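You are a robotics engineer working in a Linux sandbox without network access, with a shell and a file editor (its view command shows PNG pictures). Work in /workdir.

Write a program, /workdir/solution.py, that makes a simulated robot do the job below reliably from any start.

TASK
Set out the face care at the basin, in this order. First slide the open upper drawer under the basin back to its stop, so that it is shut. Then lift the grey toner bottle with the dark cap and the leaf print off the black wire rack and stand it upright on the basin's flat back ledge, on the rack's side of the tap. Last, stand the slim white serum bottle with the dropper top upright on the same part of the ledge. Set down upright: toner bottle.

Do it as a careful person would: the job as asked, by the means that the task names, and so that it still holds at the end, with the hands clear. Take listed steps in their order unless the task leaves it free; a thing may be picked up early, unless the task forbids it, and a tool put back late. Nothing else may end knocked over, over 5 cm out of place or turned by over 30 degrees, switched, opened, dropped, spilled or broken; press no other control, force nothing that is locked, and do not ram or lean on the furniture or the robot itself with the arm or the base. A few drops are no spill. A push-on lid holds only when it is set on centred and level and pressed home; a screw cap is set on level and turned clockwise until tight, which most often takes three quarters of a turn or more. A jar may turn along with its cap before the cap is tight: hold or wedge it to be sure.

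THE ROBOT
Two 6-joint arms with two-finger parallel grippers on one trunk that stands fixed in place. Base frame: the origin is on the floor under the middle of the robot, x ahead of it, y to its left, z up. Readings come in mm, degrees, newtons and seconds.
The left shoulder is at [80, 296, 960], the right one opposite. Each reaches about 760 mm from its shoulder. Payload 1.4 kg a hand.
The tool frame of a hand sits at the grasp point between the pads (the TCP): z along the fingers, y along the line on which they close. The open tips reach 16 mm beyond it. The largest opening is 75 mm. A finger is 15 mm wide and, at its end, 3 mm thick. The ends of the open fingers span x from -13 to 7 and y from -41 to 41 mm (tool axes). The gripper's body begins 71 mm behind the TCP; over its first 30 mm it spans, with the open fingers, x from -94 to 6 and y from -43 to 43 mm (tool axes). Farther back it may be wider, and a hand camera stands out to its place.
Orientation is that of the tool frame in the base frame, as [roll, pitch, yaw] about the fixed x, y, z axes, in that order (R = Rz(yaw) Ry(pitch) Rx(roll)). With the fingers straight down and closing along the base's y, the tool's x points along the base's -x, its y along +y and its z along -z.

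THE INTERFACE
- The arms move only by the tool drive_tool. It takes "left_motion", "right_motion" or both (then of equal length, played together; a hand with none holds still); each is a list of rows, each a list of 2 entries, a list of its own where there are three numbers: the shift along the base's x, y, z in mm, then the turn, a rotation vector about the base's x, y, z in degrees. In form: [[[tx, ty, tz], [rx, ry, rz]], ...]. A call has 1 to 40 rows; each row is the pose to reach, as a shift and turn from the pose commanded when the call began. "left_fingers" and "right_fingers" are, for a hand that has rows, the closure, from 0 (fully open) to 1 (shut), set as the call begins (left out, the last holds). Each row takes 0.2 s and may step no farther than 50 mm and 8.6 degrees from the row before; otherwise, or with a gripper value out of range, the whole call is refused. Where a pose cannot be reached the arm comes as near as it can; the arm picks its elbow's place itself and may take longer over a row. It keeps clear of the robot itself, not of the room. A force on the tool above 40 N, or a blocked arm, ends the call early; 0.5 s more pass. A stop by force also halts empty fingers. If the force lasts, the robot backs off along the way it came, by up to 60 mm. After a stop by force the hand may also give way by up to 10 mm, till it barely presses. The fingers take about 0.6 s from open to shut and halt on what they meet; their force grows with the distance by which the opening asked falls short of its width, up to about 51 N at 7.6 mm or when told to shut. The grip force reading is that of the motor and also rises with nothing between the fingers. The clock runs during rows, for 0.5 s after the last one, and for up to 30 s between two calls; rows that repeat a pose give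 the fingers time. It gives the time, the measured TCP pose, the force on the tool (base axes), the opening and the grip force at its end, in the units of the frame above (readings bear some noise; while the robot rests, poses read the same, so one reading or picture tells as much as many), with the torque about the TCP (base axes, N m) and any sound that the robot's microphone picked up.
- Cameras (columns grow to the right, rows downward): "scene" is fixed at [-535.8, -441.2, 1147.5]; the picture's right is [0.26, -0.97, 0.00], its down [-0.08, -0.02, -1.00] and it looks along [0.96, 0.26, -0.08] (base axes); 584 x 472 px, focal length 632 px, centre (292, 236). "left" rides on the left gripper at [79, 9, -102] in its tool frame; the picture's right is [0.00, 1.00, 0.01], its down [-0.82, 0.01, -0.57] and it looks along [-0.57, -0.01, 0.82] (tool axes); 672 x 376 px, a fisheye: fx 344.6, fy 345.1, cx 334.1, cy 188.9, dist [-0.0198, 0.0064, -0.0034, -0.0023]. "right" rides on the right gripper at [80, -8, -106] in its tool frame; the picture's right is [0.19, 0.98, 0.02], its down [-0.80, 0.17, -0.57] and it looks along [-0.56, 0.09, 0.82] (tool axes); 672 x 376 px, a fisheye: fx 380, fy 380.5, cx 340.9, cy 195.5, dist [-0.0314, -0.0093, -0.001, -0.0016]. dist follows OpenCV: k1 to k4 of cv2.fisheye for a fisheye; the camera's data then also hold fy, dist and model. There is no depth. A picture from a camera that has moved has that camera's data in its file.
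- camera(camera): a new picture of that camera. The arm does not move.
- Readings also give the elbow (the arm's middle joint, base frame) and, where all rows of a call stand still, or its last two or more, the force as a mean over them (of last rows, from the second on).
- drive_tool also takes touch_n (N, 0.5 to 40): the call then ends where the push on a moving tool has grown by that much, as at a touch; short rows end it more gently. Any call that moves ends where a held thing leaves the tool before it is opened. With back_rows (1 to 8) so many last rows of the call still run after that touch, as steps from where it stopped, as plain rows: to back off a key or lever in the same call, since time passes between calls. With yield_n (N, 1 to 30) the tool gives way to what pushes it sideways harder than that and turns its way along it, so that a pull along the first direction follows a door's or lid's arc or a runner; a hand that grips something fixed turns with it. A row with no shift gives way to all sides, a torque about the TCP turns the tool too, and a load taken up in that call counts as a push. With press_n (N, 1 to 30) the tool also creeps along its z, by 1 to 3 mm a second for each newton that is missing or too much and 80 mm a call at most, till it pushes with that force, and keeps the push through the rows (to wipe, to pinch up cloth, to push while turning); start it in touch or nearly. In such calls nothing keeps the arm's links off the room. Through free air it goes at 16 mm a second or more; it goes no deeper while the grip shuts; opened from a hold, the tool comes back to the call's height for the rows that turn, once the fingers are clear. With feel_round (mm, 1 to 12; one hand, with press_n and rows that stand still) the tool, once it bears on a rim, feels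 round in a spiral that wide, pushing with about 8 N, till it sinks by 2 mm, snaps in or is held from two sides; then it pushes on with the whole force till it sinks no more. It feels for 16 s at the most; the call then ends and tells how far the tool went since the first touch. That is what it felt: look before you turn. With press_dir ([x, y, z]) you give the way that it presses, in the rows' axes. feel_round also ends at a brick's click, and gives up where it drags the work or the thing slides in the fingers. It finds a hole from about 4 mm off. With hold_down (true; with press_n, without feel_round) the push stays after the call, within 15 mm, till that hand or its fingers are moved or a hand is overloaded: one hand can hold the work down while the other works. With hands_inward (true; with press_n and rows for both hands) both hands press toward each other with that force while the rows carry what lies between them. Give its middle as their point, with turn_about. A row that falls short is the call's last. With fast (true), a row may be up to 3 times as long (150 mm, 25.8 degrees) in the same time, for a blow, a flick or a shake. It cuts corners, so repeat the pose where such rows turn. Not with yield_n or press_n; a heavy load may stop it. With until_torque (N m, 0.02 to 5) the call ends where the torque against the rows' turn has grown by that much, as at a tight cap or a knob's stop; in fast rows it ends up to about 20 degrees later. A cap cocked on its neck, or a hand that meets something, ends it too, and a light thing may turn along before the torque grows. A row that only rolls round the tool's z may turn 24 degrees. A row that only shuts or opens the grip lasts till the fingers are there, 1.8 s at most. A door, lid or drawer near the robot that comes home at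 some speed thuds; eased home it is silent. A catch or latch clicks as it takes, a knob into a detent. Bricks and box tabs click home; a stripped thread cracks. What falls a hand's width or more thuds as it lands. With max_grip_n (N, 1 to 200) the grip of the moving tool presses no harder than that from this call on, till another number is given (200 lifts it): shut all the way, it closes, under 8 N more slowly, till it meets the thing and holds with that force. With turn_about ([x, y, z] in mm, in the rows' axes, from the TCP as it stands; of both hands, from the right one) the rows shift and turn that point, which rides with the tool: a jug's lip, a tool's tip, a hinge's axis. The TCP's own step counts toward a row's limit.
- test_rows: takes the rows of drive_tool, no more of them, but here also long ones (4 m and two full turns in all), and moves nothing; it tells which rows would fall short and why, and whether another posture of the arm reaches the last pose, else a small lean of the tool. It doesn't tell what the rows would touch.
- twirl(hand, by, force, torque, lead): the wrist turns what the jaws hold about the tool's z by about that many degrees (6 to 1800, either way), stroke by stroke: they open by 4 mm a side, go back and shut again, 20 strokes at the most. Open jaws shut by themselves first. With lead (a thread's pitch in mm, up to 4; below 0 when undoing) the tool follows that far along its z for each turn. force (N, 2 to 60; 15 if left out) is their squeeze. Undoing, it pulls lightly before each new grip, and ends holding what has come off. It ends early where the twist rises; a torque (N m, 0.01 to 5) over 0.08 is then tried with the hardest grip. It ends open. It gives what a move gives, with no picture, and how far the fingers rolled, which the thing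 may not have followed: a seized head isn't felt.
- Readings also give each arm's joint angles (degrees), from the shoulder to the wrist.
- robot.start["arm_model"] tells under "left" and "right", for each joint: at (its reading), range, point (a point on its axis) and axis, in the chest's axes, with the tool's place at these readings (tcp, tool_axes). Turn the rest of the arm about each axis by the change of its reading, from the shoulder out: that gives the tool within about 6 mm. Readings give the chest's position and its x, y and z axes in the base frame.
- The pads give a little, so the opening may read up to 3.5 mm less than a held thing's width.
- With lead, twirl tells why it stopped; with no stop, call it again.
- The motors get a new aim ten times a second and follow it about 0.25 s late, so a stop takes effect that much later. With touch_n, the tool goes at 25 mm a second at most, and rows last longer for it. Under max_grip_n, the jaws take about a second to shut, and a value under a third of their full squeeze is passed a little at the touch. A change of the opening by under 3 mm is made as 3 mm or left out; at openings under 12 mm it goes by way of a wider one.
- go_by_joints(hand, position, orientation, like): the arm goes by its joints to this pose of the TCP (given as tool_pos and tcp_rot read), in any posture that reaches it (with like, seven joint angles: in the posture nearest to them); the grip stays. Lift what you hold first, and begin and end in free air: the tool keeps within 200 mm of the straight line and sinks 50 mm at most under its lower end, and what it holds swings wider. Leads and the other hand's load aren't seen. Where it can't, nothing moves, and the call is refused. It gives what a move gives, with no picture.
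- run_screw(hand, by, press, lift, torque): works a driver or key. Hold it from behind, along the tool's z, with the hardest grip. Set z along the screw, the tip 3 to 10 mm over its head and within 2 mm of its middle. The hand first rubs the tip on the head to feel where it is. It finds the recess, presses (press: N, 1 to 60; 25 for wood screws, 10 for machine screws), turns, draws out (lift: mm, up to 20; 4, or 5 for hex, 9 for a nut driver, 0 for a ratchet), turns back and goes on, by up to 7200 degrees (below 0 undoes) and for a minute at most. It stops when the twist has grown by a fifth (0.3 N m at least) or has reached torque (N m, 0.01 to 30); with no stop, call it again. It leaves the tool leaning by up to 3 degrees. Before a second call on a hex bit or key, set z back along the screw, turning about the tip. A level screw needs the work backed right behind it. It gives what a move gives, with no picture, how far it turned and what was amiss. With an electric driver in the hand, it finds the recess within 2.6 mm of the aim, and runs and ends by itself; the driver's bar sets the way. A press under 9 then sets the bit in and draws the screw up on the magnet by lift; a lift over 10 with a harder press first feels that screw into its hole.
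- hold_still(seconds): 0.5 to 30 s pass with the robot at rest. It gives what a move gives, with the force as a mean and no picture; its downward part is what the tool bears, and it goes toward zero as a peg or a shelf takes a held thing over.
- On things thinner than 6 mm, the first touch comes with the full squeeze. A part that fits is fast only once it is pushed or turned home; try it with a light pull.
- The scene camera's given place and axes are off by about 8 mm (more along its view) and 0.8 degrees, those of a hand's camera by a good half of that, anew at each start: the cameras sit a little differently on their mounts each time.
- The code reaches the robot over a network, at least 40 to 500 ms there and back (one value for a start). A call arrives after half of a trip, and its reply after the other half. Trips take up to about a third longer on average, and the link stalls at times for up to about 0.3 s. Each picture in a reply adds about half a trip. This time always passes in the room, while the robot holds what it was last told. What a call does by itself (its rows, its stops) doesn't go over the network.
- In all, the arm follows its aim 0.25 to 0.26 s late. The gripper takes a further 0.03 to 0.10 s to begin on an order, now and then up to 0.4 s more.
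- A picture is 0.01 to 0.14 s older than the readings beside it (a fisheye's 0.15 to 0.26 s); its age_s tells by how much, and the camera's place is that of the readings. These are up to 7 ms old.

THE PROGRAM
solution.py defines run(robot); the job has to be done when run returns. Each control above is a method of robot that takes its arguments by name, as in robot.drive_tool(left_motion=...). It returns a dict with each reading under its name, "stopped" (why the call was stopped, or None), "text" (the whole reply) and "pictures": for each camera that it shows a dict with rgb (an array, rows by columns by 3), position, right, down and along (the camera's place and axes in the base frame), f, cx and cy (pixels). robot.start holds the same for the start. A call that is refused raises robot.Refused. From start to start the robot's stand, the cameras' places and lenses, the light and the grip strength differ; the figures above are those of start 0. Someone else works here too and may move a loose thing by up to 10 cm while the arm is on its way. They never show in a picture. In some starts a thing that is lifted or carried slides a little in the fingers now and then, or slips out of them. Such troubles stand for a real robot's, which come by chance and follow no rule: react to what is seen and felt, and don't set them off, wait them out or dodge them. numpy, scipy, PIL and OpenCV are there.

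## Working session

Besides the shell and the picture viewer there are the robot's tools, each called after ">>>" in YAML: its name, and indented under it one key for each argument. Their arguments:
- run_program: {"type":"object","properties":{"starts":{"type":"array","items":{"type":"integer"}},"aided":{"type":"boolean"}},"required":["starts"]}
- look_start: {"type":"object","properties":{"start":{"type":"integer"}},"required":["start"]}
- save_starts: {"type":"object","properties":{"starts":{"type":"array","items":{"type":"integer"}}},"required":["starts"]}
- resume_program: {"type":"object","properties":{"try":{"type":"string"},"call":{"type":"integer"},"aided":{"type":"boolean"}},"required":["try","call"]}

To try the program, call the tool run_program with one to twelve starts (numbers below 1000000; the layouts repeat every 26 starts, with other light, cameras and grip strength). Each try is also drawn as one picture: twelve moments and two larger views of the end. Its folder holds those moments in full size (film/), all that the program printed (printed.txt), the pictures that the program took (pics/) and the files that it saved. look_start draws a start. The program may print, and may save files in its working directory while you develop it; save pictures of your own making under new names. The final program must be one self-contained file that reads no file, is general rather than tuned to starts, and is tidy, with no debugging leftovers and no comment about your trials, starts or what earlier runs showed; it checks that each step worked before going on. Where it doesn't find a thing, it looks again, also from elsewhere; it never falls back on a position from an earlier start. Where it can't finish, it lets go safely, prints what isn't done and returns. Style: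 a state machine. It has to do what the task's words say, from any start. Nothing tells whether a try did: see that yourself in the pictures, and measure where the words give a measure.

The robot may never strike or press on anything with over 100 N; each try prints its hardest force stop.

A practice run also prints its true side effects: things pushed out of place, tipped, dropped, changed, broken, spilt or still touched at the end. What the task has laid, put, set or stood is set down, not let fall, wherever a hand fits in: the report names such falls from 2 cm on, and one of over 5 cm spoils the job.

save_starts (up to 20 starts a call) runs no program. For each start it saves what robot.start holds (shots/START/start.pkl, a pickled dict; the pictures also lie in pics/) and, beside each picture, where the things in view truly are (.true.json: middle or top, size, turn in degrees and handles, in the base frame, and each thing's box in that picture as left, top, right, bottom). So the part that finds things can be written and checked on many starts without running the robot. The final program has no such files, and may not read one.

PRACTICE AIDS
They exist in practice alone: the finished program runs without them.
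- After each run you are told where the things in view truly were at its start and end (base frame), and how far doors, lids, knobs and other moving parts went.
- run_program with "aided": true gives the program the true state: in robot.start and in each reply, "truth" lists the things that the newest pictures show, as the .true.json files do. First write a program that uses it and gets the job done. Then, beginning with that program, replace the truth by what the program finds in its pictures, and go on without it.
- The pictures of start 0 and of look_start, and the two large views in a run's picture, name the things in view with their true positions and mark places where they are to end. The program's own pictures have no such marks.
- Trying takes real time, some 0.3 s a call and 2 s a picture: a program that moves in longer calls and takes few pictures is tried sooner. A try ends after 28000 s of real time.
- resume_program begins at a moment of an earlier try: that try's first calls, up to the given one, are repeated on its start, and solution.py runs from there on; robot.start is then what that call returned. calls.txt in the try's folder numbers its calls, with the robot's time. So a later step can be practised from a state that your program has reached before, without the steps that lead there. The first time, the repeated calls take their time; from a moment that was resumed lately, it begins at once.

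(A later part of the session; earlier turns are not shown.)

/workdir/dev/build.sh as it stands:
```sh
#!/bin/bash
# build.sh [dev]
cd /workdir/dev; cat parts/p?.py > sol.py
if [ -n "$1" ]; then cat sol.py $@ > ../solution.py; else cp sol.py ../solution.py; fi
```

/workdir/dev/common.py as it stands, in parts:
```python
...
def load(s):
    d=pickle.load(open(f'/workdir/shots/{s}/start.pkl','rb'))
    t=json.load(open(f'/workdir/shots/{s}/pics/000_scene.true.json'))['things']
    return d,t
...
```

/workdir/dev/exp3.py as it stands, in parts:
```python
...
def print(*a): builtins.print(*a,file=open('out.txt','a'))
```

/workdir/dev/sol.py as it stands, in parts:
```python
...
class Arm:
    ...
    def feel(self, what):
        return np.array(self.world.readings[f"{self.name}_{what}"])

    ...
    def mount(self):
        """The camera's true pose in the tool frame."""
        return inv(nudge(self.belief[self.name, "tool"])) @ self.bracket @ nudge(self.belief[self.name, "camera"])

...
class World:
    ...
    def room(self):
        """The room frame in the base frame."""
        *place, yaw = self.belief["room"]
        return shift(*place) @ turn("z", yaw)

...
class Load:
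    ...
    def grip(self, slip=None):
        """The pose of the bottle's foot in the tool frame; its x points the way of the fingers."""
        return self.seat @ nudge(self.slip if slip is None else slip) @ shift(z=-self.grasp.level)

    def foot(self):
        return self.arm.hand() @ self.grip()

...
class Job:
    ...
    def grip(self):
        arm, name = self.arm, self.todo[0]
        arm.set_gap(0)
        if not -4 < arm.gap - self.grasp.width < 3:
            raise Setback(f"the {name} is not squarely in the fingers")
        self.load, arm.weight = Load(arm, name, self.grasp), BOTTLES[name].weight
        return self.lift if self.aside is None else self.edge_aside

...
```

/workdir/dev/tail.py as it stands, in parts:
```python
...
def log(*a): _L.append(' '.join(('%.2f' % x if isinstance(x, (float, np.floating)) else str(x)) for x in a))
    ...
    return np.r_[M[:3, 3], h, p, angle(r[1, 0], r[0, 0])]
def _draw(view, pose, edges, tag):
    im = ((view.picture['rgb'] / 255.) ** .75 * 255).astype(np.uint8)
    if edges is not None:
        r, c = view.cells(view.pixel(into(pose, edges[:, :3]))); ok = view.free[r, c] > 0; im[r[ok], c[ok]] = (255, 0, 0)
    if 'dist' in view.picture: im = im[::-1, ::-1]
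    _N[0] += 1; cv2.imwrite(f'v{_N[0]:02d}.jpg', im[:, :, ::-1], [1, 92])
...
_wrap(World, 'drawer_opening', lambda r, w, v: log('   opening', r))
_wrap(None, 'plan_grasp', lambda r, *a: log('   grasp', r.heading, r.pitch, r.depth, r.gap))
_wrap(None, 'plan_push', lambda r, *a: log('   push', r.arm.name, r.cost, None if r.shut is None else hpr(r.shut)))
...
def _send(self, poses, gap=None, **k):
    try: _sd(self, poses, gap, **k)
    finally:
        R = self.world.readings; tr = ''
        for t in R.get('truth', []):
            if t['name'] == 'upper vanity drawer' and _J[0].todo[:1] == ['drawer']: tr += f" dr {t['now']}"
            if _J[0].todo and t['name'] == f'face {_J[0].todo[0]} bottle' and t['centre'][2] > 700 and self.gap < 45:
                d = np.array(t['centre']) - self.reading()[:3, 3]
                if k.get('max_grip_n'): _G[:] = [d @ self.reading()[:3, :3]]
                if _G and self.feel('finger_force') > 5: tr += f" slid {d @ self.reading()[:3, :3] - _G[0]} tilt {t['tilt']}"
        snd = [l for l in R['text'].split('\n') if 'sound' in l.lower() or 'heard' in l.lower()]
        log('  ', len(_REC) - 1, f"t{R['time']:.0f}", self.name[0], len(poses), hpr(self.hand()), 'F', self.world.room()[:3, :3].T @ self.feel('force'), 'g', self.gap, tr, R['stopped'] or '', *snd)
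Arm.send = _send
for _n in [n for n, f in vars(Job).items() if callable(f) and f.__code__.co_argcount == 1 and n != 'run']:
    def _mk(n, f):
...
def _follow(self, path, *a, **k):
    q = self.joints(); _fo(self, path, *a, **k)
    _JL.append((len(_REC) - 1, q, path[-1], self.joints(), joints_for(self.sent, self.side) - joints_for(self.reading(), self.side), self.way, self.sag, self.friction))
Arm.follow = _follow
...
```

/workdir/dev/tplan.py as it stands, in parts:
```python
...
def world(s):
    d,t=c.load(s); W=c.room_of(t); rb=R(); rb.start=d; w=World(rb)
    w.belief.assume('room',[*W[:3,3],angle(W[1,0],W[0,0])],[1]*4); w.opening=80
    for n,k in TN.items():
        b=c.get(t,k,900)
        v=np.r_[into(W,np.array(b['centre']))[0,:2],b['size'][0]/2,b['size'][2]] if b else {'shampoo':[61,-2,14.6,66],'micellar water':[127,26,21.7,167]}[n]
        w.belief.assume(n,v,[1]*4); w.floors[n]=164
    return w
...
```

```bash
cd /workdir/dev && python - <<'E'
s=open('tail.py').read()
s=s.replace("r.heading, r.pitch, r.depth, r.gap))","np.array(r)))\n_wrap(Load, 'track', lambda r, l, v: (_draw(v, inv(l.grip()) @ l.arm.mount(), l.marks), log(f'   v{_N[0]:02d} track', r, l.slip, len(l.marks))))\n_wrap(World, 'looks_like', lambda r, w, n, v: log('   like', n, *r))")
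i=s.index("            if _J[0].todo and t['name'] == f'face"); j=s.index("        snd =")
s=s[:i]+'''            if t['name'].endswith('bottle') and t['centre'][2] > 760 and t.get('tilt', 0) > 1: tr += f" {t['name'].split()[-2][:3]}tilt {t['tilt']}"
        if _J[0].load: tr += f" foot {_J[0].load.foot()[:3, 3]}"
'''+s[j:]
s=s.replace("'F', self.world.room()[:3, :3].T @ self.feel('force')","'F', (self.world.room()[:3, :3].T @ self.feel('force')).round().astype(int)")
s=s.replace("and n != 'run']","and n not in ('run', 'withdraw', 'watch_load')]").replace(", self.sag, self.friction))",", self.sag, self.bearing))")
open('tail.py','w').write(s)
E
./build.sh tail.py; python -c "
import ast;ast.parse(open('/workdir/solution.py').read())"; python -m pyflakes sol.py 2>&1 | head
```

```text
python3.13: No module named pyflakes
```

>>> run_program:
  starts: [26,9,15,3]
  aided: true

```text
start 26: the program ran to its end; ended at 101 s after 43 calls; force stops 0; side effects: grey toner is still touched; picture: runs/011_start26/film.png
truly, at the start (base frame, mm): upper vanity drawer middle [488.0, -54.0, 599.0], slid to 80.0 (shut 0.0, open 290.0); face toner bottle middle [536.0, -504.0, 1071.0], turned -159.0 degrees; basin ledge top [573.0, -417.0, 847.0], turned -139.0 degrees; face serum bottle middle [443.0, -533.0, 1073.0], turned -152.0 degrees; door handle middle [419.0, 340.0, 1017.0], turned to -0.0 degrees (shut 0.0, open 40.0); pothos vine middle [362.0, -546.0, 834.0], turned to 0.0 degrees (shut -25.0, open 25.0); travel shampoo bottle middle [525.0, -455.0, 1045.0], turned -129.0 degrees; basin plug middle [606.0, -192.0, 785.0], slid to -0.0 (shut 0.0, open 18.0); oak door middle [268.0, 580.0, 995.0], turned to 9.0 degrees (shut 0.0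, open 100.0); hand cream tube middle [480.0, -291.0, 603.0], turned -140.0 degrees; self tan tube middle [288.0, -398.0, 625.0], turned -164.0 degrees; hair oil bottle pump middle [221.0, -498.0, 707.0], slid to -0.0 (shut 0.0, open 14.0); micellar water bottle middle [493.0, -524.0, 1096.0], turned -159.0 degrees; roll-on middle [522.0, -256.0, 596.0], turned -163.0 degrees; face toner bottle middle [226.0, -315.0, 621.0], turned -169.0 degrees; basin mixer collar middle [706.0, -303.0, 959.0], turned to 90.0 degrees (shut 0.0, open 90.0)
truly, at the end (base frame, mm): upper vanity drawer middle [540.0, -114.0, 599.0], slid to -0.0 (shut 0.0, open 290.0); face toner bottle middle [550.0, -490.0, 1080.0], turned -159.0 degrees; basin ledge top [573.0, -417.0, 847.0], turned -139.0 degrees; face serum bottle middle [443.0, -533.0, 1073.0], turned -152.0 degrees; micellar water bottle middle [493.0, -524.0, 1096.0], turned -159.0 degrees; travel shampoo bottle middle [525.0, -455.0, 1045.0], turned -129.0 degrees; door handle middle [419.0, 340.0, 1017.0], turned to -0.0 degrees (shut 0.0, open 40.0); votive candle middle [548.0, -565.0, 1241.0], turned 176.0 degrees; sea shell middle [662.0, -446.0, 1229.0], turned -178.0 degrees; pothos vine middle [364.0, -546.0, 1102.0], turned to 0.0 degrees (shut -25.0, open 25.0); potted fern middle [659.0, -552.0, 1314.0], turned -112.0 degrees; marble tumbler middle [754.0, -400.0, 1267.0], turned -150.0 degrees; pothos vine middle [369.0, -543.0, 1334.0], turned to -0.0 degrees (shut -25.0, open 25.0); basin tap lever middle [708.0, -300.0, 986.0], turned to -0.0 degrees (shut 0.0, open 25.0); oak door middle [268.0, 580.0, 995.0], turned to 9.0 degrees (shut 0.0, open 100.0); electric toothbrush middle [767.0, -397.0, 1327.0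], turned -150.0 degrees
truly, parts that move: upper vanity drawer slides from 0 (shut) to 290 (open) mm: 80 at the start, -0 to 80 on the way, -0 at the end; door handle turns from 0 (shut) to 40 (open) degrees: -0 at the start, -0 to -0 on the way, -0 at the end; pothos vine turns from -25 (shut) to 25 (open) degrees: 0 at the start, 0 to 0 on the way, 0 at the end; basin plug slides from 0 (shut) to 18 (open) mm: -0 at the start, -0 to -0 on the way, -0 at the end; oak door turns from 0 (shut) to 100 (open) degrees: 9 at the start, 9 to 9 on the way, 9 at the end; hair oil bottle pump slides from 0 (shut) to 14 (open) mm: -0 at the start, -0 to -0 on the way, -0 at the end; basin mixer collar turns from 0 (shut) to 90 (open) degrees: 90 at the start, 90 to 90 on the way, 90 at the end; pothos vine turns from -25 (shut) to 25 (open) degrees: 0 at the start, 0 to 0 on the way, 0 at the end
~^^^^^^
  File "solution.py", line 1317, in set_down
    world.study(self.watch_load(), arm)
                ~~~~~~~~~~~~~~~^^
  File "solution.py", line 1183, in watch_load
    self.load.track(view)
    ~~~~~~~~~~~~~~~^^^^^^
  File "solution.py", line 1388, in g
    r = f(*a, **k); after(r, *a, **k); return r
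                    ~~~~~^^^^^^^^^^^^
  File "solution.py", line 1402, in <lambda>
    _wrap(Load, 'track', lambda r, l, v: (_draw(v, inv(l.grip()) @ l.arm.mount(), l.marks), log(f'   v{_N[0]:02d} track', r, l.slip, len(l.marks))))
                                          ~~~~~^^^^^^^^^^^^^^^^^^^^^^^^^^^^^^^^^^^^^^^^^^^
TypeError: _draw() missing 1 required positional argument: 'tag'

start 9: the program ran to its end; ended at 139 s after 70 calls; force stops 0; side effects: mini shampoo tipped; mini shampoo was pushed out of place; grey toner is still touched; picture: runs/011_start9/film.png
truly, at the start (base frame, mm): upper vanity drawer middle [687.0, 90.0, 595.0], slid to 80.0 (shut 0.0, open 290.0); face toner bottle middle [777.0, -354.0, 1068.0], turned -154.0 degrees; basin ledge top [806.0, -264.0, 843.0], turned -134.0 degrees; face serum bottle middle [690.0, -379.0, 1066.0], turned -152.0 degrees; face cleanser bottle pump middle [395.0, -331.0, 695.0], slid to -0.0 (shut 0.0, open 14.0); hair oil bottle pump middle [462.0, -377.0, 703.0], slid to -0.0 (shut 0.0, open 14.0); pothos vine middle [607.0, -412.0, 830.0], turned to 0.0 degrees (shut -25.0, open 25.0); hair mask jar middle [421.0, -259.0, 608.0], turned -164.0 degrees; door handle middle [582.0, 476.0, 1013.0], turned to -0.0 degrees (shut 0.0, open 40.0); face cleanser pump bottle middle [397.0, -335.0, 606.0], turned -164.0 degrees; hair oil pump bottle middle [463.0, -381.0, 610.0], turned -174.0 degrees; self tan tube middle [520.0, -270.0, 626.0], turned -159.0 degrees; mascara middle [500.0, -342.0, 602.0], turned -134.0 degrees; hand cream tube middle [316.0, -333.0, 599.0], turned -164.0 degrees; face toner bottle middle [450.0, -194.0, 610.0], turned -164.0 degrees; night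 cream jar middle [347.0, -282.0, 575.0], turned -134.0 degrees
truly, at the end (base frame, mm): upper vanity drawer middle [745.0, 35.0, 595.0], slid to -0.0 (shut 0.0, open 290.0); face toner bottle middle [781.0, -351.0, 1086.0], turned -157.0 degrees; basin ledge top [806.0, -264.0, 843.0], turned -134.0 degrees; face serum bottle middle [690.0, -379.0, 1066.0], turned -152.0 degrees; micellar water bottle middle [739.0, -390.0, 1087.0], turned -170.0 degrees; travel shampoo bottle middle [783.0, -317.0, 1021.0], turned -116.0 degrees; potted fern middle [868.0, -346.0, 1308.0], turned -148.0 degrees; pothos vine middle [609.0, -412.0, 1098.0], turned to 0.0 degrees (shut -25.0, open 25.0); sea shell middle [905.0, -268.0, 1225.0], turned 164.0 degrees; votive candle middle [889.0, -454.0, 1237.0], turned -163.0 degrees; pothos vine middle [614.0, -408.0, 1330.0], turned to -0.0 degrees (shut -25.0, open 25.0); marble tumbler middle [1008.0, -266.0, 1263.0], turned -139.0 degrees; door handle middle [582.0, 476.0, 1013.0], turned to -0.0 degrees (shut 0.0, open 40.0); electric toothbrush middle [1021.0, -260.0, 1323.0], turned -139.0 degrees; basin tap lever middle [929.0, -135.0, 982.0], turned to -0.0 degrees (shut 0.0, open 25.0); basin mixer collar middle [928.0, -137.0, 955.0], turned to 90.0 degrees (shut 0.0, open 90.0)
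truly, parts that move: upper vanity drawer slides from 0 (shut) to 290 (open) mm: 80 at the start, -0 to 80 on the way, -0 at the end; face cleanser bottle pump slides from 0 (shut) to 14 (open) mm: -0 at the start, -0 to -0 on the way, -0 at the end; hair oil bottle pump slides from 0 (shut) to 14 (open) mm: -0 at the start, -0 to -0 on the way, -0 at the end; pothos vine turns from -25 (shut) to 25 (open) degrees: 0 at the start, 0 to 0 on the way, 0 at the end; door handle turns from 0 (shut) to 40 (open) degrees: -0 at the start, -0 to -0 on the way, -0 at the end; pothos vine turns from -25 (shut) to 25 (open) degrees: 0 at the start, 0 to 0 on the way, 0 at the end; pothos vine turns from -25 (shut) to 25 (open) degrees: 0 at the start, 0 to 0 on the way, 0 at the end; pothos vine turns from -25 (shut) to 25 (open) degrees: -0 at the start, -0 to -0 on the way, -0 at the end
approach: the toner is no longer where it was
~^^^^^^
  File "solution.py", line 1317, in set_down
    world.study(self.watch_load(), arm)
                ~~~~~~~~~~~~~~~^^
  File "solution.py", line 1183, in watch_load
    self.load.track(view)
    ~~~~~~~~~~~~~~~^^^^^^
  File "solution.py", line 1388, in g
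    r = f(*a, **k); after(r, *a, **k); return r
                    ~~~~~^^^^^^^^^^^^
  File "solution.py", line 1402, in <lambda>
    _wrap(Load, 'track', lambda r, l, v: (_draw(v, inv(l.grip()) @ l.arm.mount(), l.marks), log(f'   v{_N[0]:02d} track', r, l.slip, len(l.marks))))
                                          ~~~~~^^^^^^^^^^^^^^^^^^^^^^^^^^^^^^^^^^^^^^^^^^^
TypeError: _draw() missing 1 required positional argument: 'tag'

start 15: the program ran to its end; ended at 135 s after 64 calls; force stops 0; side effects: none; picture: runs/011_start15/film.png
truly, at the start (base frame, mm): upper vanity drawer middle [418.0, 38.0, 611.0], slid to 80.0 (shut 0.0, open 290.0); face toner bottle middle [549.0, -397.0, 1083.0], turned -148.0 degrees; basin ledge top [569.0, -304.0, 859.0], turned -128.0 degrees; face serum bottle middle [475.0, -446.0, 1087.0], turned -163.0 degrees; pothos vine middle [385.0, -469.0, 846.0], turned to 0.0 degrees (shut -25.0, open 25.0); hair oil bottle pump middle [237.0, -448.0, 720.0], slid to -0.0 (shut 0.0, open 14.0); face cleanser bottle pump middle [166.0, -408.0, 712.0], slid to -0.0 (shut 0.0, open 14.0); self tan tube middle [285.0, -336.0, 647.0], turned -153.0 degrees; door handle middle [278.0, 412.0, 1030.0], turned to -0.0 degrees (shut 0.0, open 40.0); face toner bottle middle [209.0, -267.0, 631.0], turned -158.0 degrees; travel shampoo bottle middle [530.0, -349.0, 1056.0], turned -109.0 degrees; hair mask jar middle [185.0, -334.0, 617.0], turned -158.0 degrees; mascara middle [272.0, -410.0, 614.0], turned -128.0 degrees; pothos vine middle [387.0, -469.0, 1114.0], turned to 0.0 degrees (shut -25.0, open 25.0); hair oil pump bottle middle [238.0, -452.0, 626.0], turned -168.0 degrees; micellar water bottle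 middle [508.0, -418.0, 1108.0], turned -147.0 degrees
truly, at the end (base frame, mm): upper vanity drawer middle [461.0, 4.0, 611.0], slid to 24.9 (shut 0.0, open 290.0); face toner bottle middle [549.0, -397.0, 1083.0], turned -148.0 degrees; basin ledge top [569.0, -304.0, 859.0], turned -128.0 degrees; face serum bottle middle [475.0, -446.0, 1087.0], turned -163.0 degrees; basin plug middle [560.0, -76.0, 798.0], slid to -0.0 (shut 0.0, open 18.0); basin mixer collar middle [679.0, -167.0, 971.0], turned to 90.0 degrees (shut 0.0, open 90.0); basin tap lever middle [680.0, -164.0, 998.0], turned to -0.0 degrees (shut 0.0, open 25.0); travel shampoo bottle middle [530.0, -349.0, 1056.0], turned -109.0 degrees; roll-on middle [532.0, -188.0, 604.0], turned -152.0 degrees; door handle middle [278.0, 412.0, 1030.0], turned to -0.0 degrees (shut 0.0, open 40.0); plasters box middle [573.0, -134.0, 606.0], turned -123.0 degrees; pothos vine middle [385.0, -469.0, 846.0], turned to 0.0 degrees (shut -25.0, open 25.0); night cream jar middle [619.0, -67.0, 578.0], turned -100.0 degrees; micellar water bottle middle [508.0, -418.0, 1108.0], turned -147.0 degrees; hand cream tube middle [589.0, 27.0, 612.0], turned -122.0 degrees; pothos vine middle [387.0, -469.0, 1114.0], turned to 0.0 degrees (shut -25.0, open 25.0)
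truly, parts that move: upper vanity drawer slides from 0 (shut) to 290 (open) mm: 80 at the start, 24.9 to 80 on the way, 24.9 at the end; pothos vine turns from -25 (shut) to 25 (open) degrees: 0 at the start, 0 to 0 on the way, 0 at the end; hair oil bottle pump slides from 0 (shut) to 14 (open) mm: -0 at the start, -0 to -0 on the way, -0 at the end; face cleanser bottle pump slides from 0 (shut) to 14 (open) mm: -0 at the start, -0 to -0 on the way, -0 at the end; door handle turns from 0 (shut) to 40 (open) degrees: -0 at the start, -0 to -0 on the way, -0 at the end; pothos vine turns from -25 (shut) to 25 (open) degrees: 0 at the start, 0 to 0 on the way, 0 at the end; basin tap lever turns from 0 (shut) to 25 (open) degrees: -0 at the start, -0 to -0 on the way, -0 at the end; basin mixer collar turns from 0 (shut) to 90 (open) degrees: 90 at the start, 90 to 90 on the way, 90 at the end
push_drawer: the right arm was stopped: stopped in row 9 (right hand): the arm was blocked (hand on something outside); the commanded pose is now the measured one
measure_drawer: the drawer's handle is not in sight
measure_drawer: the drawer's handle is not in sight
measure_drawer: the drawer's handle is not in sight
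measure_drawer: the drawer's handle is not in sight
find_bottles: the toner is not seen standing anywhere
find_bottles: the toner is not seen standing anywhere
find_bottles: the furniture is not where it was expected
Not done: standing the toner on the ledge, standing the serum on the ledge

start 3: the program ran to its end; ended at 92 s after 46 calls; force stops 0; side effects: grey toner is still touched; picture: runs/011_start3/film.png
truly, at the start (base frame, mm): upper vanity drawer middle [634.0, 84.0, 605.0], slid to 80.0 (shut 0.0, open 290.0); face toner bottle middle [713.0, -361.0, 1076.0], turned -155.0 degrees; basin ledge top [744.0, -272.0, 854.0], turned -135.0 degrees; face serum bottle middle [628.0, -390.0, 1078.0], turned -158.0 degrees; hair oil bottle pump middle [398.0, -378.0, 714.0], slid to -0.0 (shut 0.0, open 14.0); pothos vine middle [542.0, -416.0, 841.0], turned to 0.0 degrees (shut -25.0, open 25.0); face cleanser bottle pump middle [332.0, -330.0, 706.0], slid to -0.0 (shut 0.0, open 14.0); door handle middle [537.0, 472.0, 1024.0], turned to -0.0 degrees (shut 0.0, open 40.0); self tan tube middle [459.0, -273.0, 642.0], turned -160.0 degrees; hair mask jar middle [360.0, -259.0, 614.0], turned -165.0 degrees; hair oil pump bottle middle [399.0, -382.0, 620.0], turned -175.0 degrees; face cleanser pump bottle middle [334.0, -335.0, 616.0], turned -165.0 degrees; mascara middle [437.0, -344.0, 606.0], turned -135.0 degrees; face toner bottle middle [390.0, -195.0, 630.0], turned -165.0 degrees; pothos vine middle [544.0, -416.0, 1109.0], turned to 0.0 degrees (shut -25.0, open 25.0); hand cream tube middle [253.0, -331.0, 610.0], turned -165.0 degrees
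truly, at the end (base frame, mm): upper vanity drawer middle [690.0, 28.0, 605.0], slid to -0.0 (shut 0.0, open 290.0); face toner bottle middle [728.0, -348.0, 1088.0], turned -155.0 degrees; basin ledge top [744.0, -272.0, 854.0], turned -135.0 degrees; face serum bottle middle [628.0, -390.0, 1078.0], turned -158.0 degrees; micellar water bottle middle [672.0, -385.0, 1101.0], turned -155.0 degrees; travel shampoo bottle middle [698.0, -311.0, 1051.0], turned -102.0 degrees; votive candle middle [727.0, -415.0, 1248.0], turned -106.0 degrees; sea shell middle [843.0, -280.0, 1236.0], turned 163.0 degrees; potted fern middle [805.0, -345.0, 1318.0], turned -145.0 degrees; pothos vine middle [544.0, -416.0, 1109.0], turned to 0.0 degrees (shut -25.0, open 25.0); marble tumbler middle [918.0, -235.0, 1274.0], turned -144.0 degrees; door handle middle [537.0, 472.0, 1024.0], turned to -0.0 degrees (shut 0.0, open 40.0); pothos vine middle [549.0, -412.0, 1341.0], turned to -0.0 degrees (shut -25.0, open 25.0); basin tap lever middle [870.0, -147.0, 993.0], turned to -0.0 degrees (shut 0.0, open 25.0); electric toothbrush middle [931.0, -230.0, 1334.0], turned -144.0 degrees; basin mixer collar middle [869.0, -149.0, 966.0], turned to 90.0 degrees (shut 0.0, open 90.0)
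truly, parts that move: upper vanity drawer slides from 0 (shut) to 290 (open) mm: 80 at the start, 0 to 80 on the way, -0 at the end; hair oil bottle pump slides from 0 (shut) to 14 (open) mm: -0 at the start, -0 to -0 on the way, -0 at the end; pothos vine turns from -25 (shut) to 25 (open) degrees: 0 at the start, 0 to 0 on the way, 0 at the end; face cleanser bottle pump slides from 0 (shut) to 14 (open) mm: -0 at the start, -0 to -0 on the way, -0 at the end; door handle turns from 0 (shut) to 40 (open) degrees: -0 at the start, -0 to -0 on the way, -0 at the end; pothos vine turns from -25 (shut) to 25 (open) degrees: 0 at the start, 0 to 0 on the way, 0 at the end; basin tap lever turns from 0 (shut) to 25 (open) degrees: -0 at the start, -0 to -0 on the way, -0 at the end; pothos vine turns from -25 (shut) to 25 (open) degrees: -0 at the start, -0 to -0 on the way, -0 at the end
~^^^^^^
  File "solution.py", line 1317, in set_down
    world.study(self.watch_load(), arm)
                ~~~~~~~~~~~~~~~^^
  File "solution.py", line 1183, in watch_load
    self.load.track(view)
    ~~~~~~~~~~~~~~~^^^^^^
  File "solution.py", line 1388, in g
    r = f(*a, **k); after(r, *a, **k); return r
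                    ~~~~~^^^^^^^^^^^^
  File "solution.py", line 1402, in <lambda>
    _wrap(Load, 'track', lambda r, l, v: (_draw(v, inv(l.grip()) @ l.arm.mount(), l.marks), log(f'   v{_N[0]:02d} track', r, l.slip, len(l.marks))))
                                          ~~~~~^^^^^^^^^^^^^^^^^^^^^^^^^^^^^^^^^^^^^^^^^^^
TypeError: _draw() missing 1 required positional argument: 'tag'
```

```bash
cd /workdir/dev && sed -i "s/def _draw(view, pose, edges, tag)/def _draw(view, pose, edges, tag='')/" tail.py; cut -c1-130 ../runs/011_start15/out.txt | head -64; ls ../runs/011_start15/film
```

```text
find_room
 v01 n 113 jump 
 v02 n 103 jump 
 v03 n 673 jump 
 opening 79.00
 4 t13 r 19 [29.8 -271.2 192.3 115.5 43.5 4. ] F [2 1 -4] g 75.00 dr 80.0 
 v04 n 112 jump [-0. -0. -0.]
 v05 n 462 jump [-12.5 -0.2 4.7]
measure_drawer
 push right 24.46 [-213.5 -370.7 -152.5 120. 30. -45. ]
 push left 25.94 [-220. -370.7 -150.4 90. 40. -90. ]
 6 t21 r 26 [-156.1 -490. 40.8 125.4 66.7 16.3] F [9 4 -1] g 75.00 dr 80.0 
 v06 n 118 jump [3.2 -6.7 4.1]
 opening 81.00
push_drawer
 push right 23.83 [-213.5 -370.7 -152.5 120. 30. -45. ]
 8 t24 r 4 [-151.5 -490.6 34.9 123. 67.5 14.3] F [4 2 0] g 0.00 dr 80.0 
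 10 t41 r 72 [-218.8 -460.3 -70.6 117.2 20.4 -50. ] F [6 2 13] g 0.00 dr 80.0 
 11 t46 r 21 [-220. -457.5 -72.6 118.1 18.6 -47.4] F [13 2 20] g 0.00 dr 75.7 
 12 t51 r 21 [-221. -422.7 -76.1 115.7 17.8 -47.7] F [9 -3 29] g 0.00 dr 39.4 
 13 t53 r 20 [-214.2 -403.7 -69.7 112.9 13.1 -49.2] F [-3 -3 0] g 0.00 dr 24.9 stopped in row 9 (right hand): the arm was blocked 
recover
 14 t54 r 1 [-215.3 -404.4 -70.6 113.1 13.4 -48.9] F [-1 -2 1] g 0.00 dr 24.9 
 15 t56 r 7 [-205.9 -455.3 -61.8 115.3 15.6 -45.8] F [5 5 2] g 0.00 dr 24.9 
measure_drawer
 push right 23.83 [-213.5 -370.7 -152.5 120. 30. -45. ]
 push left 68.45 [-150.4 -373.2 -157.4 45. 10. -90. ]
 17 t64 r 62 [-107.5 -383.1 180. 105.4 14.3 -135.5] F [-6 -6 1] g 75.00 dr 24.9 
 v07 n 262 jump [0.4 2.9 0.1]
 opening None
recover
 19 t66 r 1 [-101.5 -367.2 195.5 123.1 10.2 -146. ] F [-4 -2 -2] g 75.00 dr 24.9 
measure_drawer
 push right 23.87 [-213.5 -370.7 -152.5 120. 30. -45. ]
 push left 27.61 [-220. -370.7 -150.4 90. 40. -90. ]
 21 t69 r 42 [-101.1 -373.5 204.1 104.3 22.3 -148. ] F [1 1 0] g 75.00 dr 24.9 
 v08 n 240 jump [-1.4 1.1 0.4]
 opening None
recover
 23 t72 r 1 [-87.6 -354.8 206.2 126.2 17.7 -152.9] F [-3 -3 0] g 75.00 dr 24.9 
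measure_drawer
 push right 23.92 [-213.5 -370.7 -152.5 120. 30. -45. ]
 push left 27.44 [-220. -370.7 -150.4 90. 40. -90. ]
 24 t74 r 32 [-87.9 -355. 207.5 126.5 17.5 -152.6] F [-2 -3 0] g 75.00 dr 24.9 
 v09 n 204 jump [-2.8 -2.7 -0.7]
 opening None
recover
 26 t77 r 1 [-85.9 -329.7 199.7 99. 41.3 -153.9] F [6 1 -3] g 75.00 dr 24.9 
measure_drawer
 push right 23.70 [-213.5 -370.7 -152.5 120. 30. -45. ]
 push left 26.41 [-220. -370.7 -150.4 90. 40. -90. ]
 27 t78 r 24 [-85.8 -327.7 200. 98.9 41.3 -153.5] F [-1 -1 1] g 75.00 dr 24.9 
 v10 n 160 jump [-0.4 0.4 0.2]
 opening None
recover
 29 t81 r 1 [-64.6 -291.7 196.6 138.8 25.8 -136.9] F [-5 -3 2] g 75.00 dr 24.9 
measure_drawer
 push right 23.69 [-213.5 -370.7 -152.5 120. 30. -45. ]
 push left 26.39 [-220. -370.7 -150.4 90. 40. -90. ]
 31 t86 r 40 [-69.3 -333.5 187.3 103.8 47.4 -169.5] F [0 1 1] g 75.00 dr 24.9 
 v11 n 74 jump [-0.9 0.2 0.6]
 opening -3.00
find_bottles
 34 t93 r 44 [12.4 -235.2 243.2 129.1 39.2 -109.1] F [-5 -2 3] g 75.00 
00_0s.png
01_13s.png
02_21s.png
03_41s.png
04_53s.png
05_68s.png
06_74s.png
07_88s.png
08_99s.png
09_114s.png
10_123s.png
11_135s.png
```

View /workdir/runs/011_start15/film.png

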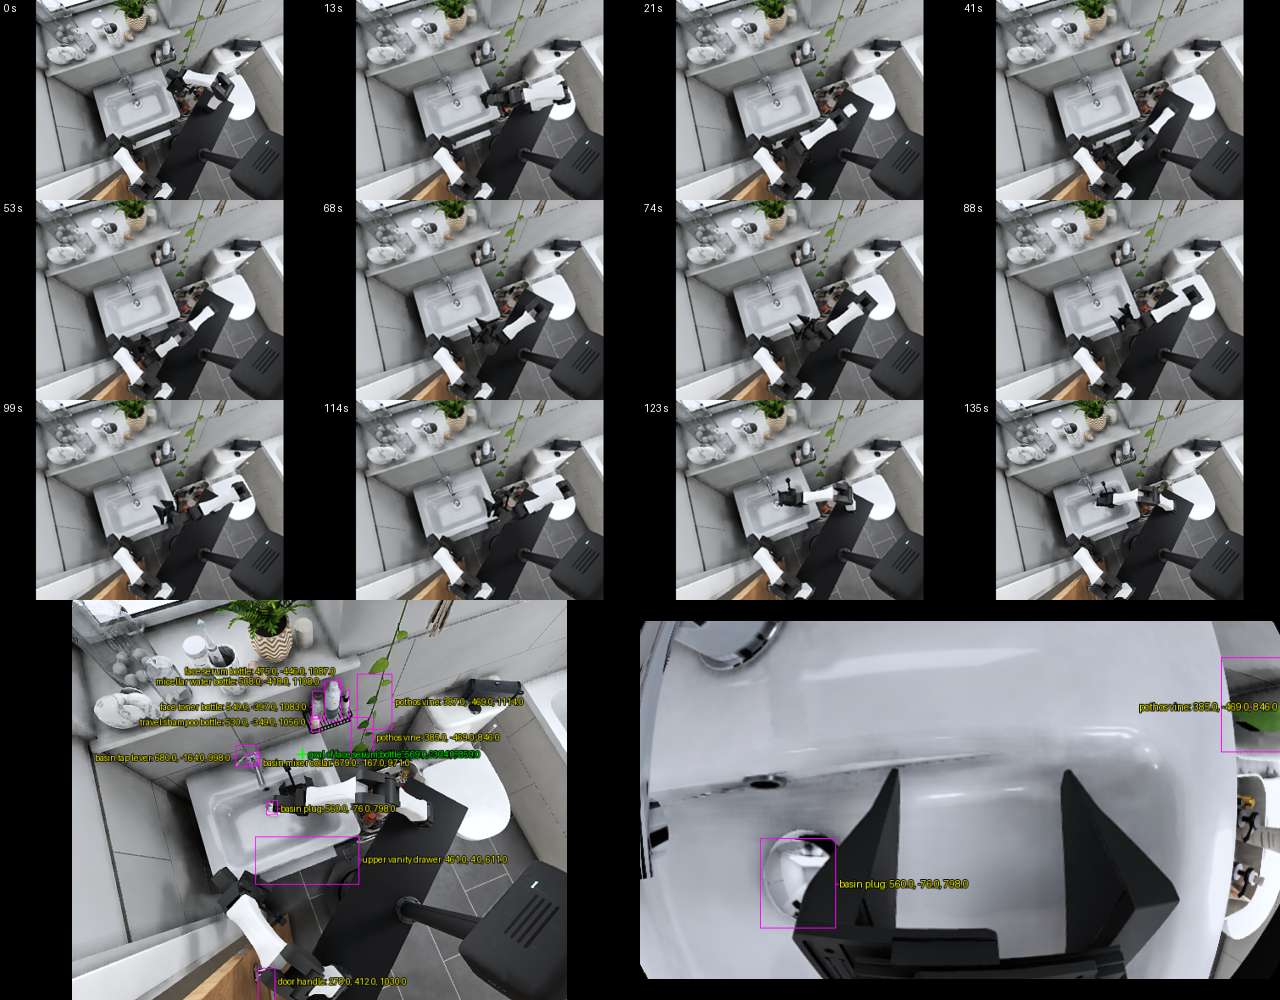

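```bash
cd /workdir/dev && python - <<'E'
import pickle,numpy as np
np.set_printoptions(precision=0,suppress=True,linewidth=200)
J=pickle.load(open('../runs/011_start15/jl.pkl','rb')); R=pickle.load(open('../runs/011_start15/rec.pkl','rb'))
for c,q0,g,q1,d,way,sag,b in J[:7]: print(c,q0,g,q1,'d',d,'sag',sag)
for i in (9,10,11,12,13,14,15,16,17):
    x=R[i][2]; print(i,x['right_joint angles'],[l for l in x['text'].split('\n') if not l.startswith(('left_','right_','chest','time','right joints allow'))])
E
cut -c1-130 ../runs/011_start9/out.txt | sed -n '/^find_bottles/,$p'
```

```text
4 [ -0.   8. 118.  54.  90.  -0.] [ 35. -12. 107.  51. 123.  41.] [ 36. -13. 107.  51. 123.  42.] d [-0. -0. -1. -0.  0. -0.] sag [-0.  0. -0. -0. -0. -0.]
6 [ 35. -14. 106.  49. 121.  45.] [ 64.  42.  64.  65. 111.  81.] [ 64.  41.  65.  64. 111.  81.] d [ 0.  1. -2.  1. -1.  0.] sag [-0.  0. -1.  0. -0. -0.]
10 [ 64.  43.  65.  64. 111.  82.] [ 73.  85.  41.  40. 149.  28.] [ 73.  78.  41.  45. 159.  24.] d [  0.   7.  -1.  -5. -10.   5.] sag [-0.  3. -0. -2. -4.  2.]
11 [ 73.  78.  41.  45. 159.  24.] [ 71.  82.  48.  34. 149.  26.] [ 73.  76.  48.  37. 160.  22.] d [ -2.  10.  -1.  -5. -16.   5.] sag [ -1.   8.  -1.  -4. -13.   4.]
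12 [ 73.  76.  48.  37. 160.  22.] [ 70.  79.  54.  27. 148.  22.] [ 69.  74.  54.  29. 161.  18.] d [ -1.  13.  -0.  -7. -27.   8.] sag [ -1.  12.  -1.  -6. -24.   8.]
15 [ 68.  73.  58.  24. 165.  15.] [ 73.  78.  43.  54. 167.  36.] [ 73.  75.  47.  45. 164.  32.] d [ 0.  3. -5.  9.  3.  5.] sag [ 0.  1. -2.  4.  1.  2.]
17 [ 73.  75.  47.  45. 164.  32.] [ 54.  30.  79.  71.  92. 103.] [ 71.  45.  65.  85. 165. -30.] d [-17. -13.  12. -11. -73. 136.] sag [ -7.  -5.   4.  -2. -28.  55.]
9 [69.6, 15.5, 0.0, 108.3, 26.4, 166.3, -1.8] []
10 [74.1, 78.3, 0.0, 41.3, 47.1, 161.0, 20.3] ["right hand out of reach, approached as far as the arm can: row 31 (row 31: the arm would meet the robot's body; short by 8.0 mm and 0.0 degrees)"]
11 [73.7, 75.6, 0.0, 48.7, 38.2, 162.3, 18.5] []
12 [70.2, 73.7, 0.0, 54.6, 30.4, 162.7, 14.1] []
13 [69.0, 73.0, 0.0, 57.9, 26.1, 167.7, 11.5] ['stops so far: 1', 'stopped in row 9 (right hand): the arm was blocked (hand on something outside); the commanded pose is now the measured one']
14 [69.0, 73.0, 0.0, 57.9, 25.9, 167.3, 11.6] ['stops so far: 1']
15 [74.6, 75.4, 0.0, 47.5, 47.1, 166.4, 28.4] ['stops so far: 1']
16 [71.9, 44.9, 0.0, 65.1, 86.8, 167.5, -34.5] ['right hand out of reach, approached as far as the arm can: row 21 (row 21: joint 4 at its end (1 is at the shoulder); short by 6.0 mm and 2.0 degrees)', 'stops so far: 1']
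17 [71.8, 44.9, 0.0, 64.7, 87.0, 167.5, -33.8] ['right hand out of reach, approached as far as the arm can: row 1 (row 1: joint 4 at its end (1 is at the shoulder); short by 8.0 mm and 5.0 degrees)', 'stops so far: 1']
find_bottles
 23 t54 r 28 [133.1 -232.4 271.3 151.3 22.4 9.1] F [-6 2 2] g 74.80 
 v08 n 225 jump [-0.8 0.5 -2.2]
 25 t61 r 24 [-3.5 -245.5 224.8 108.8 12.6 -0.2] F [9 -1 -2] g 74.80 
 v09 n 174 jump [0.2 1.1 -1. ]
 locate micellar water 0.66 (([130.3, 27.4, 21.7, 159.3]), 164)
 locate shampoo 0.72 (([55.1, 2.4, 14.6, 68.3]), 164)
 locate serum 0.68 (([162.7, -6.2, 13.1, 118.8]), 164)
 locate toner 0.70 (([84.7, 40.6, 20.1, 122.3]), 164)
choose_grasp
 grasp [19.6 66.4 40.2 27. 95. -9. 9. ]
 grasp [14.5 111.4 21.3 19.9 104. -12. 9. ]
 grasp [12.5 50.4 40.2 43. 110. 0. 9. ]
approach
 27 t66 r 4 [-4.7 -246.6 224.6 108.9 12.6 -0.2] F [7 -1 -1] g 47.80 
 28 t70 r 18 [92.2 -47.5 213.8 95.3 -8.8 -0.4] F [7 -4 1] g 47.80 
 v10 n 249 jump [-0.5 -3.4 -0.4] se[163.4 -4.8 13.1 118. ] to[85.1 40.4 20.1 122.5]
 like micellar water 0.80 0.49
 like shampoo 0.45 0.91
 like serum 0.65 0.87
 like toner 0.39 1.00
 30 t74 r 9 [90.2 -8.5 223.9 94.7 -9.1 0.2] F [7 -7 0] g 47.80 shatilt 12 
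 31 t75 r 1 [89.8 -8.2 224.2 94.7 -9.2 0.3] F [6 -5 0] g 47.80 shatilt 13 
 32 t76 r 1 [90. -7.3 224.2 94.8 -9.3 0.5] F [0 -2 2] g 47.80 shatilt 15 
 33 t77 r 1 [89.8 -7.2 223. 94.9 -9.3 0.3] F [3 -3 3] g 47.80 shatilt 15 
 v11 n 150 jump [1.3 0.7 -0.7] se[163.7 -4.2 13.2 118.4] to[85. 41. 20.2 122.8]
 like toner 0.50 1.00
 35 t80 r 5 [85.1 11.7 221.1 95.5 -9. -0.1] F [7 -7 0] g 47.80 shatilt 68 
 36 t81 r 1 [85.1 11.7 221.4 95.5 -9. -0.1] F [4 -4 0] g 47.80 shatilt 68 
 37 t82 r 1 [85.8 12.3 221.3 95.5 -9. -0.2] F [3 -4 0] g 47.80 shatilt 68 
 38 t82 r 1 [86.1 13.1 221.4 94.9 -9. -0. ] F [6 -6 -1] g 47.80 shatilt 68 
 v12 n 106 jump [0.7 0.6 -0.1] se[163.5 -4.6 13.2 118. ] to[85.1 40.9 20.2 122.8]
 like toner 0.43 0.89
 40 t86 r 5 [86.1 33. 224.2 94.7 -8.6 -0.2] F [13 -11 -1] g 47.80 shatilt 68 
 41 t86 r 1 [86.2 33. 223.5 94.7 -8.8 -0.1] F [-5 4 -1] g 47.80 shatilt 68 
 42 t88 r 1 [86.3 32.7 223. 94.9 -8.9 -0.1] F [-14 11 1] g 47.80 shatilt 68 
 43 t88 r 1 [86. 33. 222.9 94.9 -8.5 -0.2] F [-2 0 -2] g 47.80 shatilt 68 
 v13 n 46 jump [-2.3 -0.9 0.6] se[163.5 -4.5 13.2 118.1] to[85.1 40.8 20.2 122.7]
 like toner 0.20 0.79
recover
 45 t91 r 1 [86.4 33.4 223.4 94.8 -8.4 0. ] F [5 -4 -1] g 47.80 shatilt 68 
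 46 t94 r 11 [93.9 -44.1 209.2 94.8 -8. -0.4] F [-10 7 -2] g 47.80 shatilt 68 
find_bottles
 47 t99 r 22 [199.8 -139.2 248.8 114.1 17.3 9.8] F [-4 3 1] g 74.80 shatilt 68 
 v14 n 233 jump [0.2 1.1 -0.7] se[162.8 -5. 13.1 117.7] to[85.5 41.3 20.2 123. ]
 49 t106 r 26 [100. -225.5 288.3 94.7 23.9 25.6] F [9 -1 -6] g 74.80 shatilt 68 
 v15 n 378 jump [-0.3 0.4 -0.3] se[162.7 -4.9 13.1 117.8] to[86.4 40.8 20.1 122.6]
 locate micellar water 0.76 (([137.3, 40.8, 21.7, 160.2]), 164)
 locate shampoo 0.48 (([161.9, -4.9, 14.6, 66.9]), 164)
 locate serum 0.60 (([163.1, 0.4, 13.1, 119.4]), 164)
 locate toner 0.88 (([86.4, 42.3, 20.1, 122.2]), 164)
choose_grasp
 grasp [6.8 50.3 40.2 43. 98. -3. 9. ]
 grasp [2.4 111.3 21.3 19.9 107. -6. 9. ]
 grasp [2.2 50.3 40.2 43. 110. 0. 9. ]
approach
 51 t112 r 4 [100.3 -225.3 290. 94.2 23.6 25.7] F [3 -1 -2] g 29.30 shatilt 68 
 52 t119 r 28 [113.4 -41. 263.8 106.7 -5.7 0.1] F [4 -3 0] g 29.30 shatilt 68 
 v16 n 184 jump [1.2 0.8 -0.2] se[163.4 -1.1 13.4 119.4] to[86.5 42.8 20.3 121.3]
 like toner 0.89 0.84
 54 t122 r 8 [100.7 -3.3 269.6 107.1 -6.1 -0.1] F [6 -6 -2] g 29.30 shatilt 68 
 v17 n 164 jump [0.6 -0.5 0.1] se[163.3 -3.2 13.3 118. ] to[86.2 42.9 20.3 121.6]
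 like toner 0.79 0.86
 56 t125 r 4 [94.1 14. 272. 106.8 -6.2 0.2] F [6 -6 -1] g 29.30 shatilt 68 
 57 t126 r 1 [94.9 15.3 272.4 106.7 -6.3 0.2] F [5 -5 -2] g 29.30 shatilt 68 
 v18 n 144 jump [0.9 0.3 -0. ] se[163.4 -3.7 13.3 117.5] to[86.1 42.9 20.3 121.7]
 like toner 0.74 0.88
 59 t129 r 5 [88.5 34.8 274.6 107. -6.2 0.2] F [-5 3 0] g 29.30 shatilt 68 
 60 t130 r 1 [88.4 35.7 270.7 107.1 -5.9 0.1] F [6 -6 -1] g 29.30 shatilt 68 
 61 t130 r 1 [88.4 34.8 269.4 106.9 -5.9 -0. ] F [-5 5 1] g 29.30 shatilt 69 
 62 t131 r 1 [87.3 33.8 268.9 107.3 -5.8 -0.2] F [2 -1 -3] g 29.30 shatilt 87 
 v19 n 84 jump [1.5 -1.3 0.8] se[163.3 -4.6 13.2 116.8] to[86.6 43.2 20.3 121.6]
 like toner 0.48 0.73
 64 t133 r 1 [88.5 35.2 268.9 107.2 -5.7 -0.3] F [6 -5 -3] g 29.30 shatilt 90 
 65 t134 r 1 [90.1 35.4 270.9 106.8 -5.7 -0.2] F [5 -5 -4] g 29.30 shatilt 90 
 66 t135 r 1 [88.6 35.1 272.5 107.3 -6. 0.2] F [2 -3 -3] g 29.30 shatilt 90 
grip
 67 t137 r 4 [88.5 34.9 272.9 107.4 -6.1 0.2] F [-3 3 0] g 21.10 shatilt 90 
edge_aside
 69 t139 r 7 [80.2 35.6 290.8 106.1 -6.4 -0. ] F [9 -7 -3] g 21.10 shatilt 90 foot [78. 44.5 182. ] 
set_down
```

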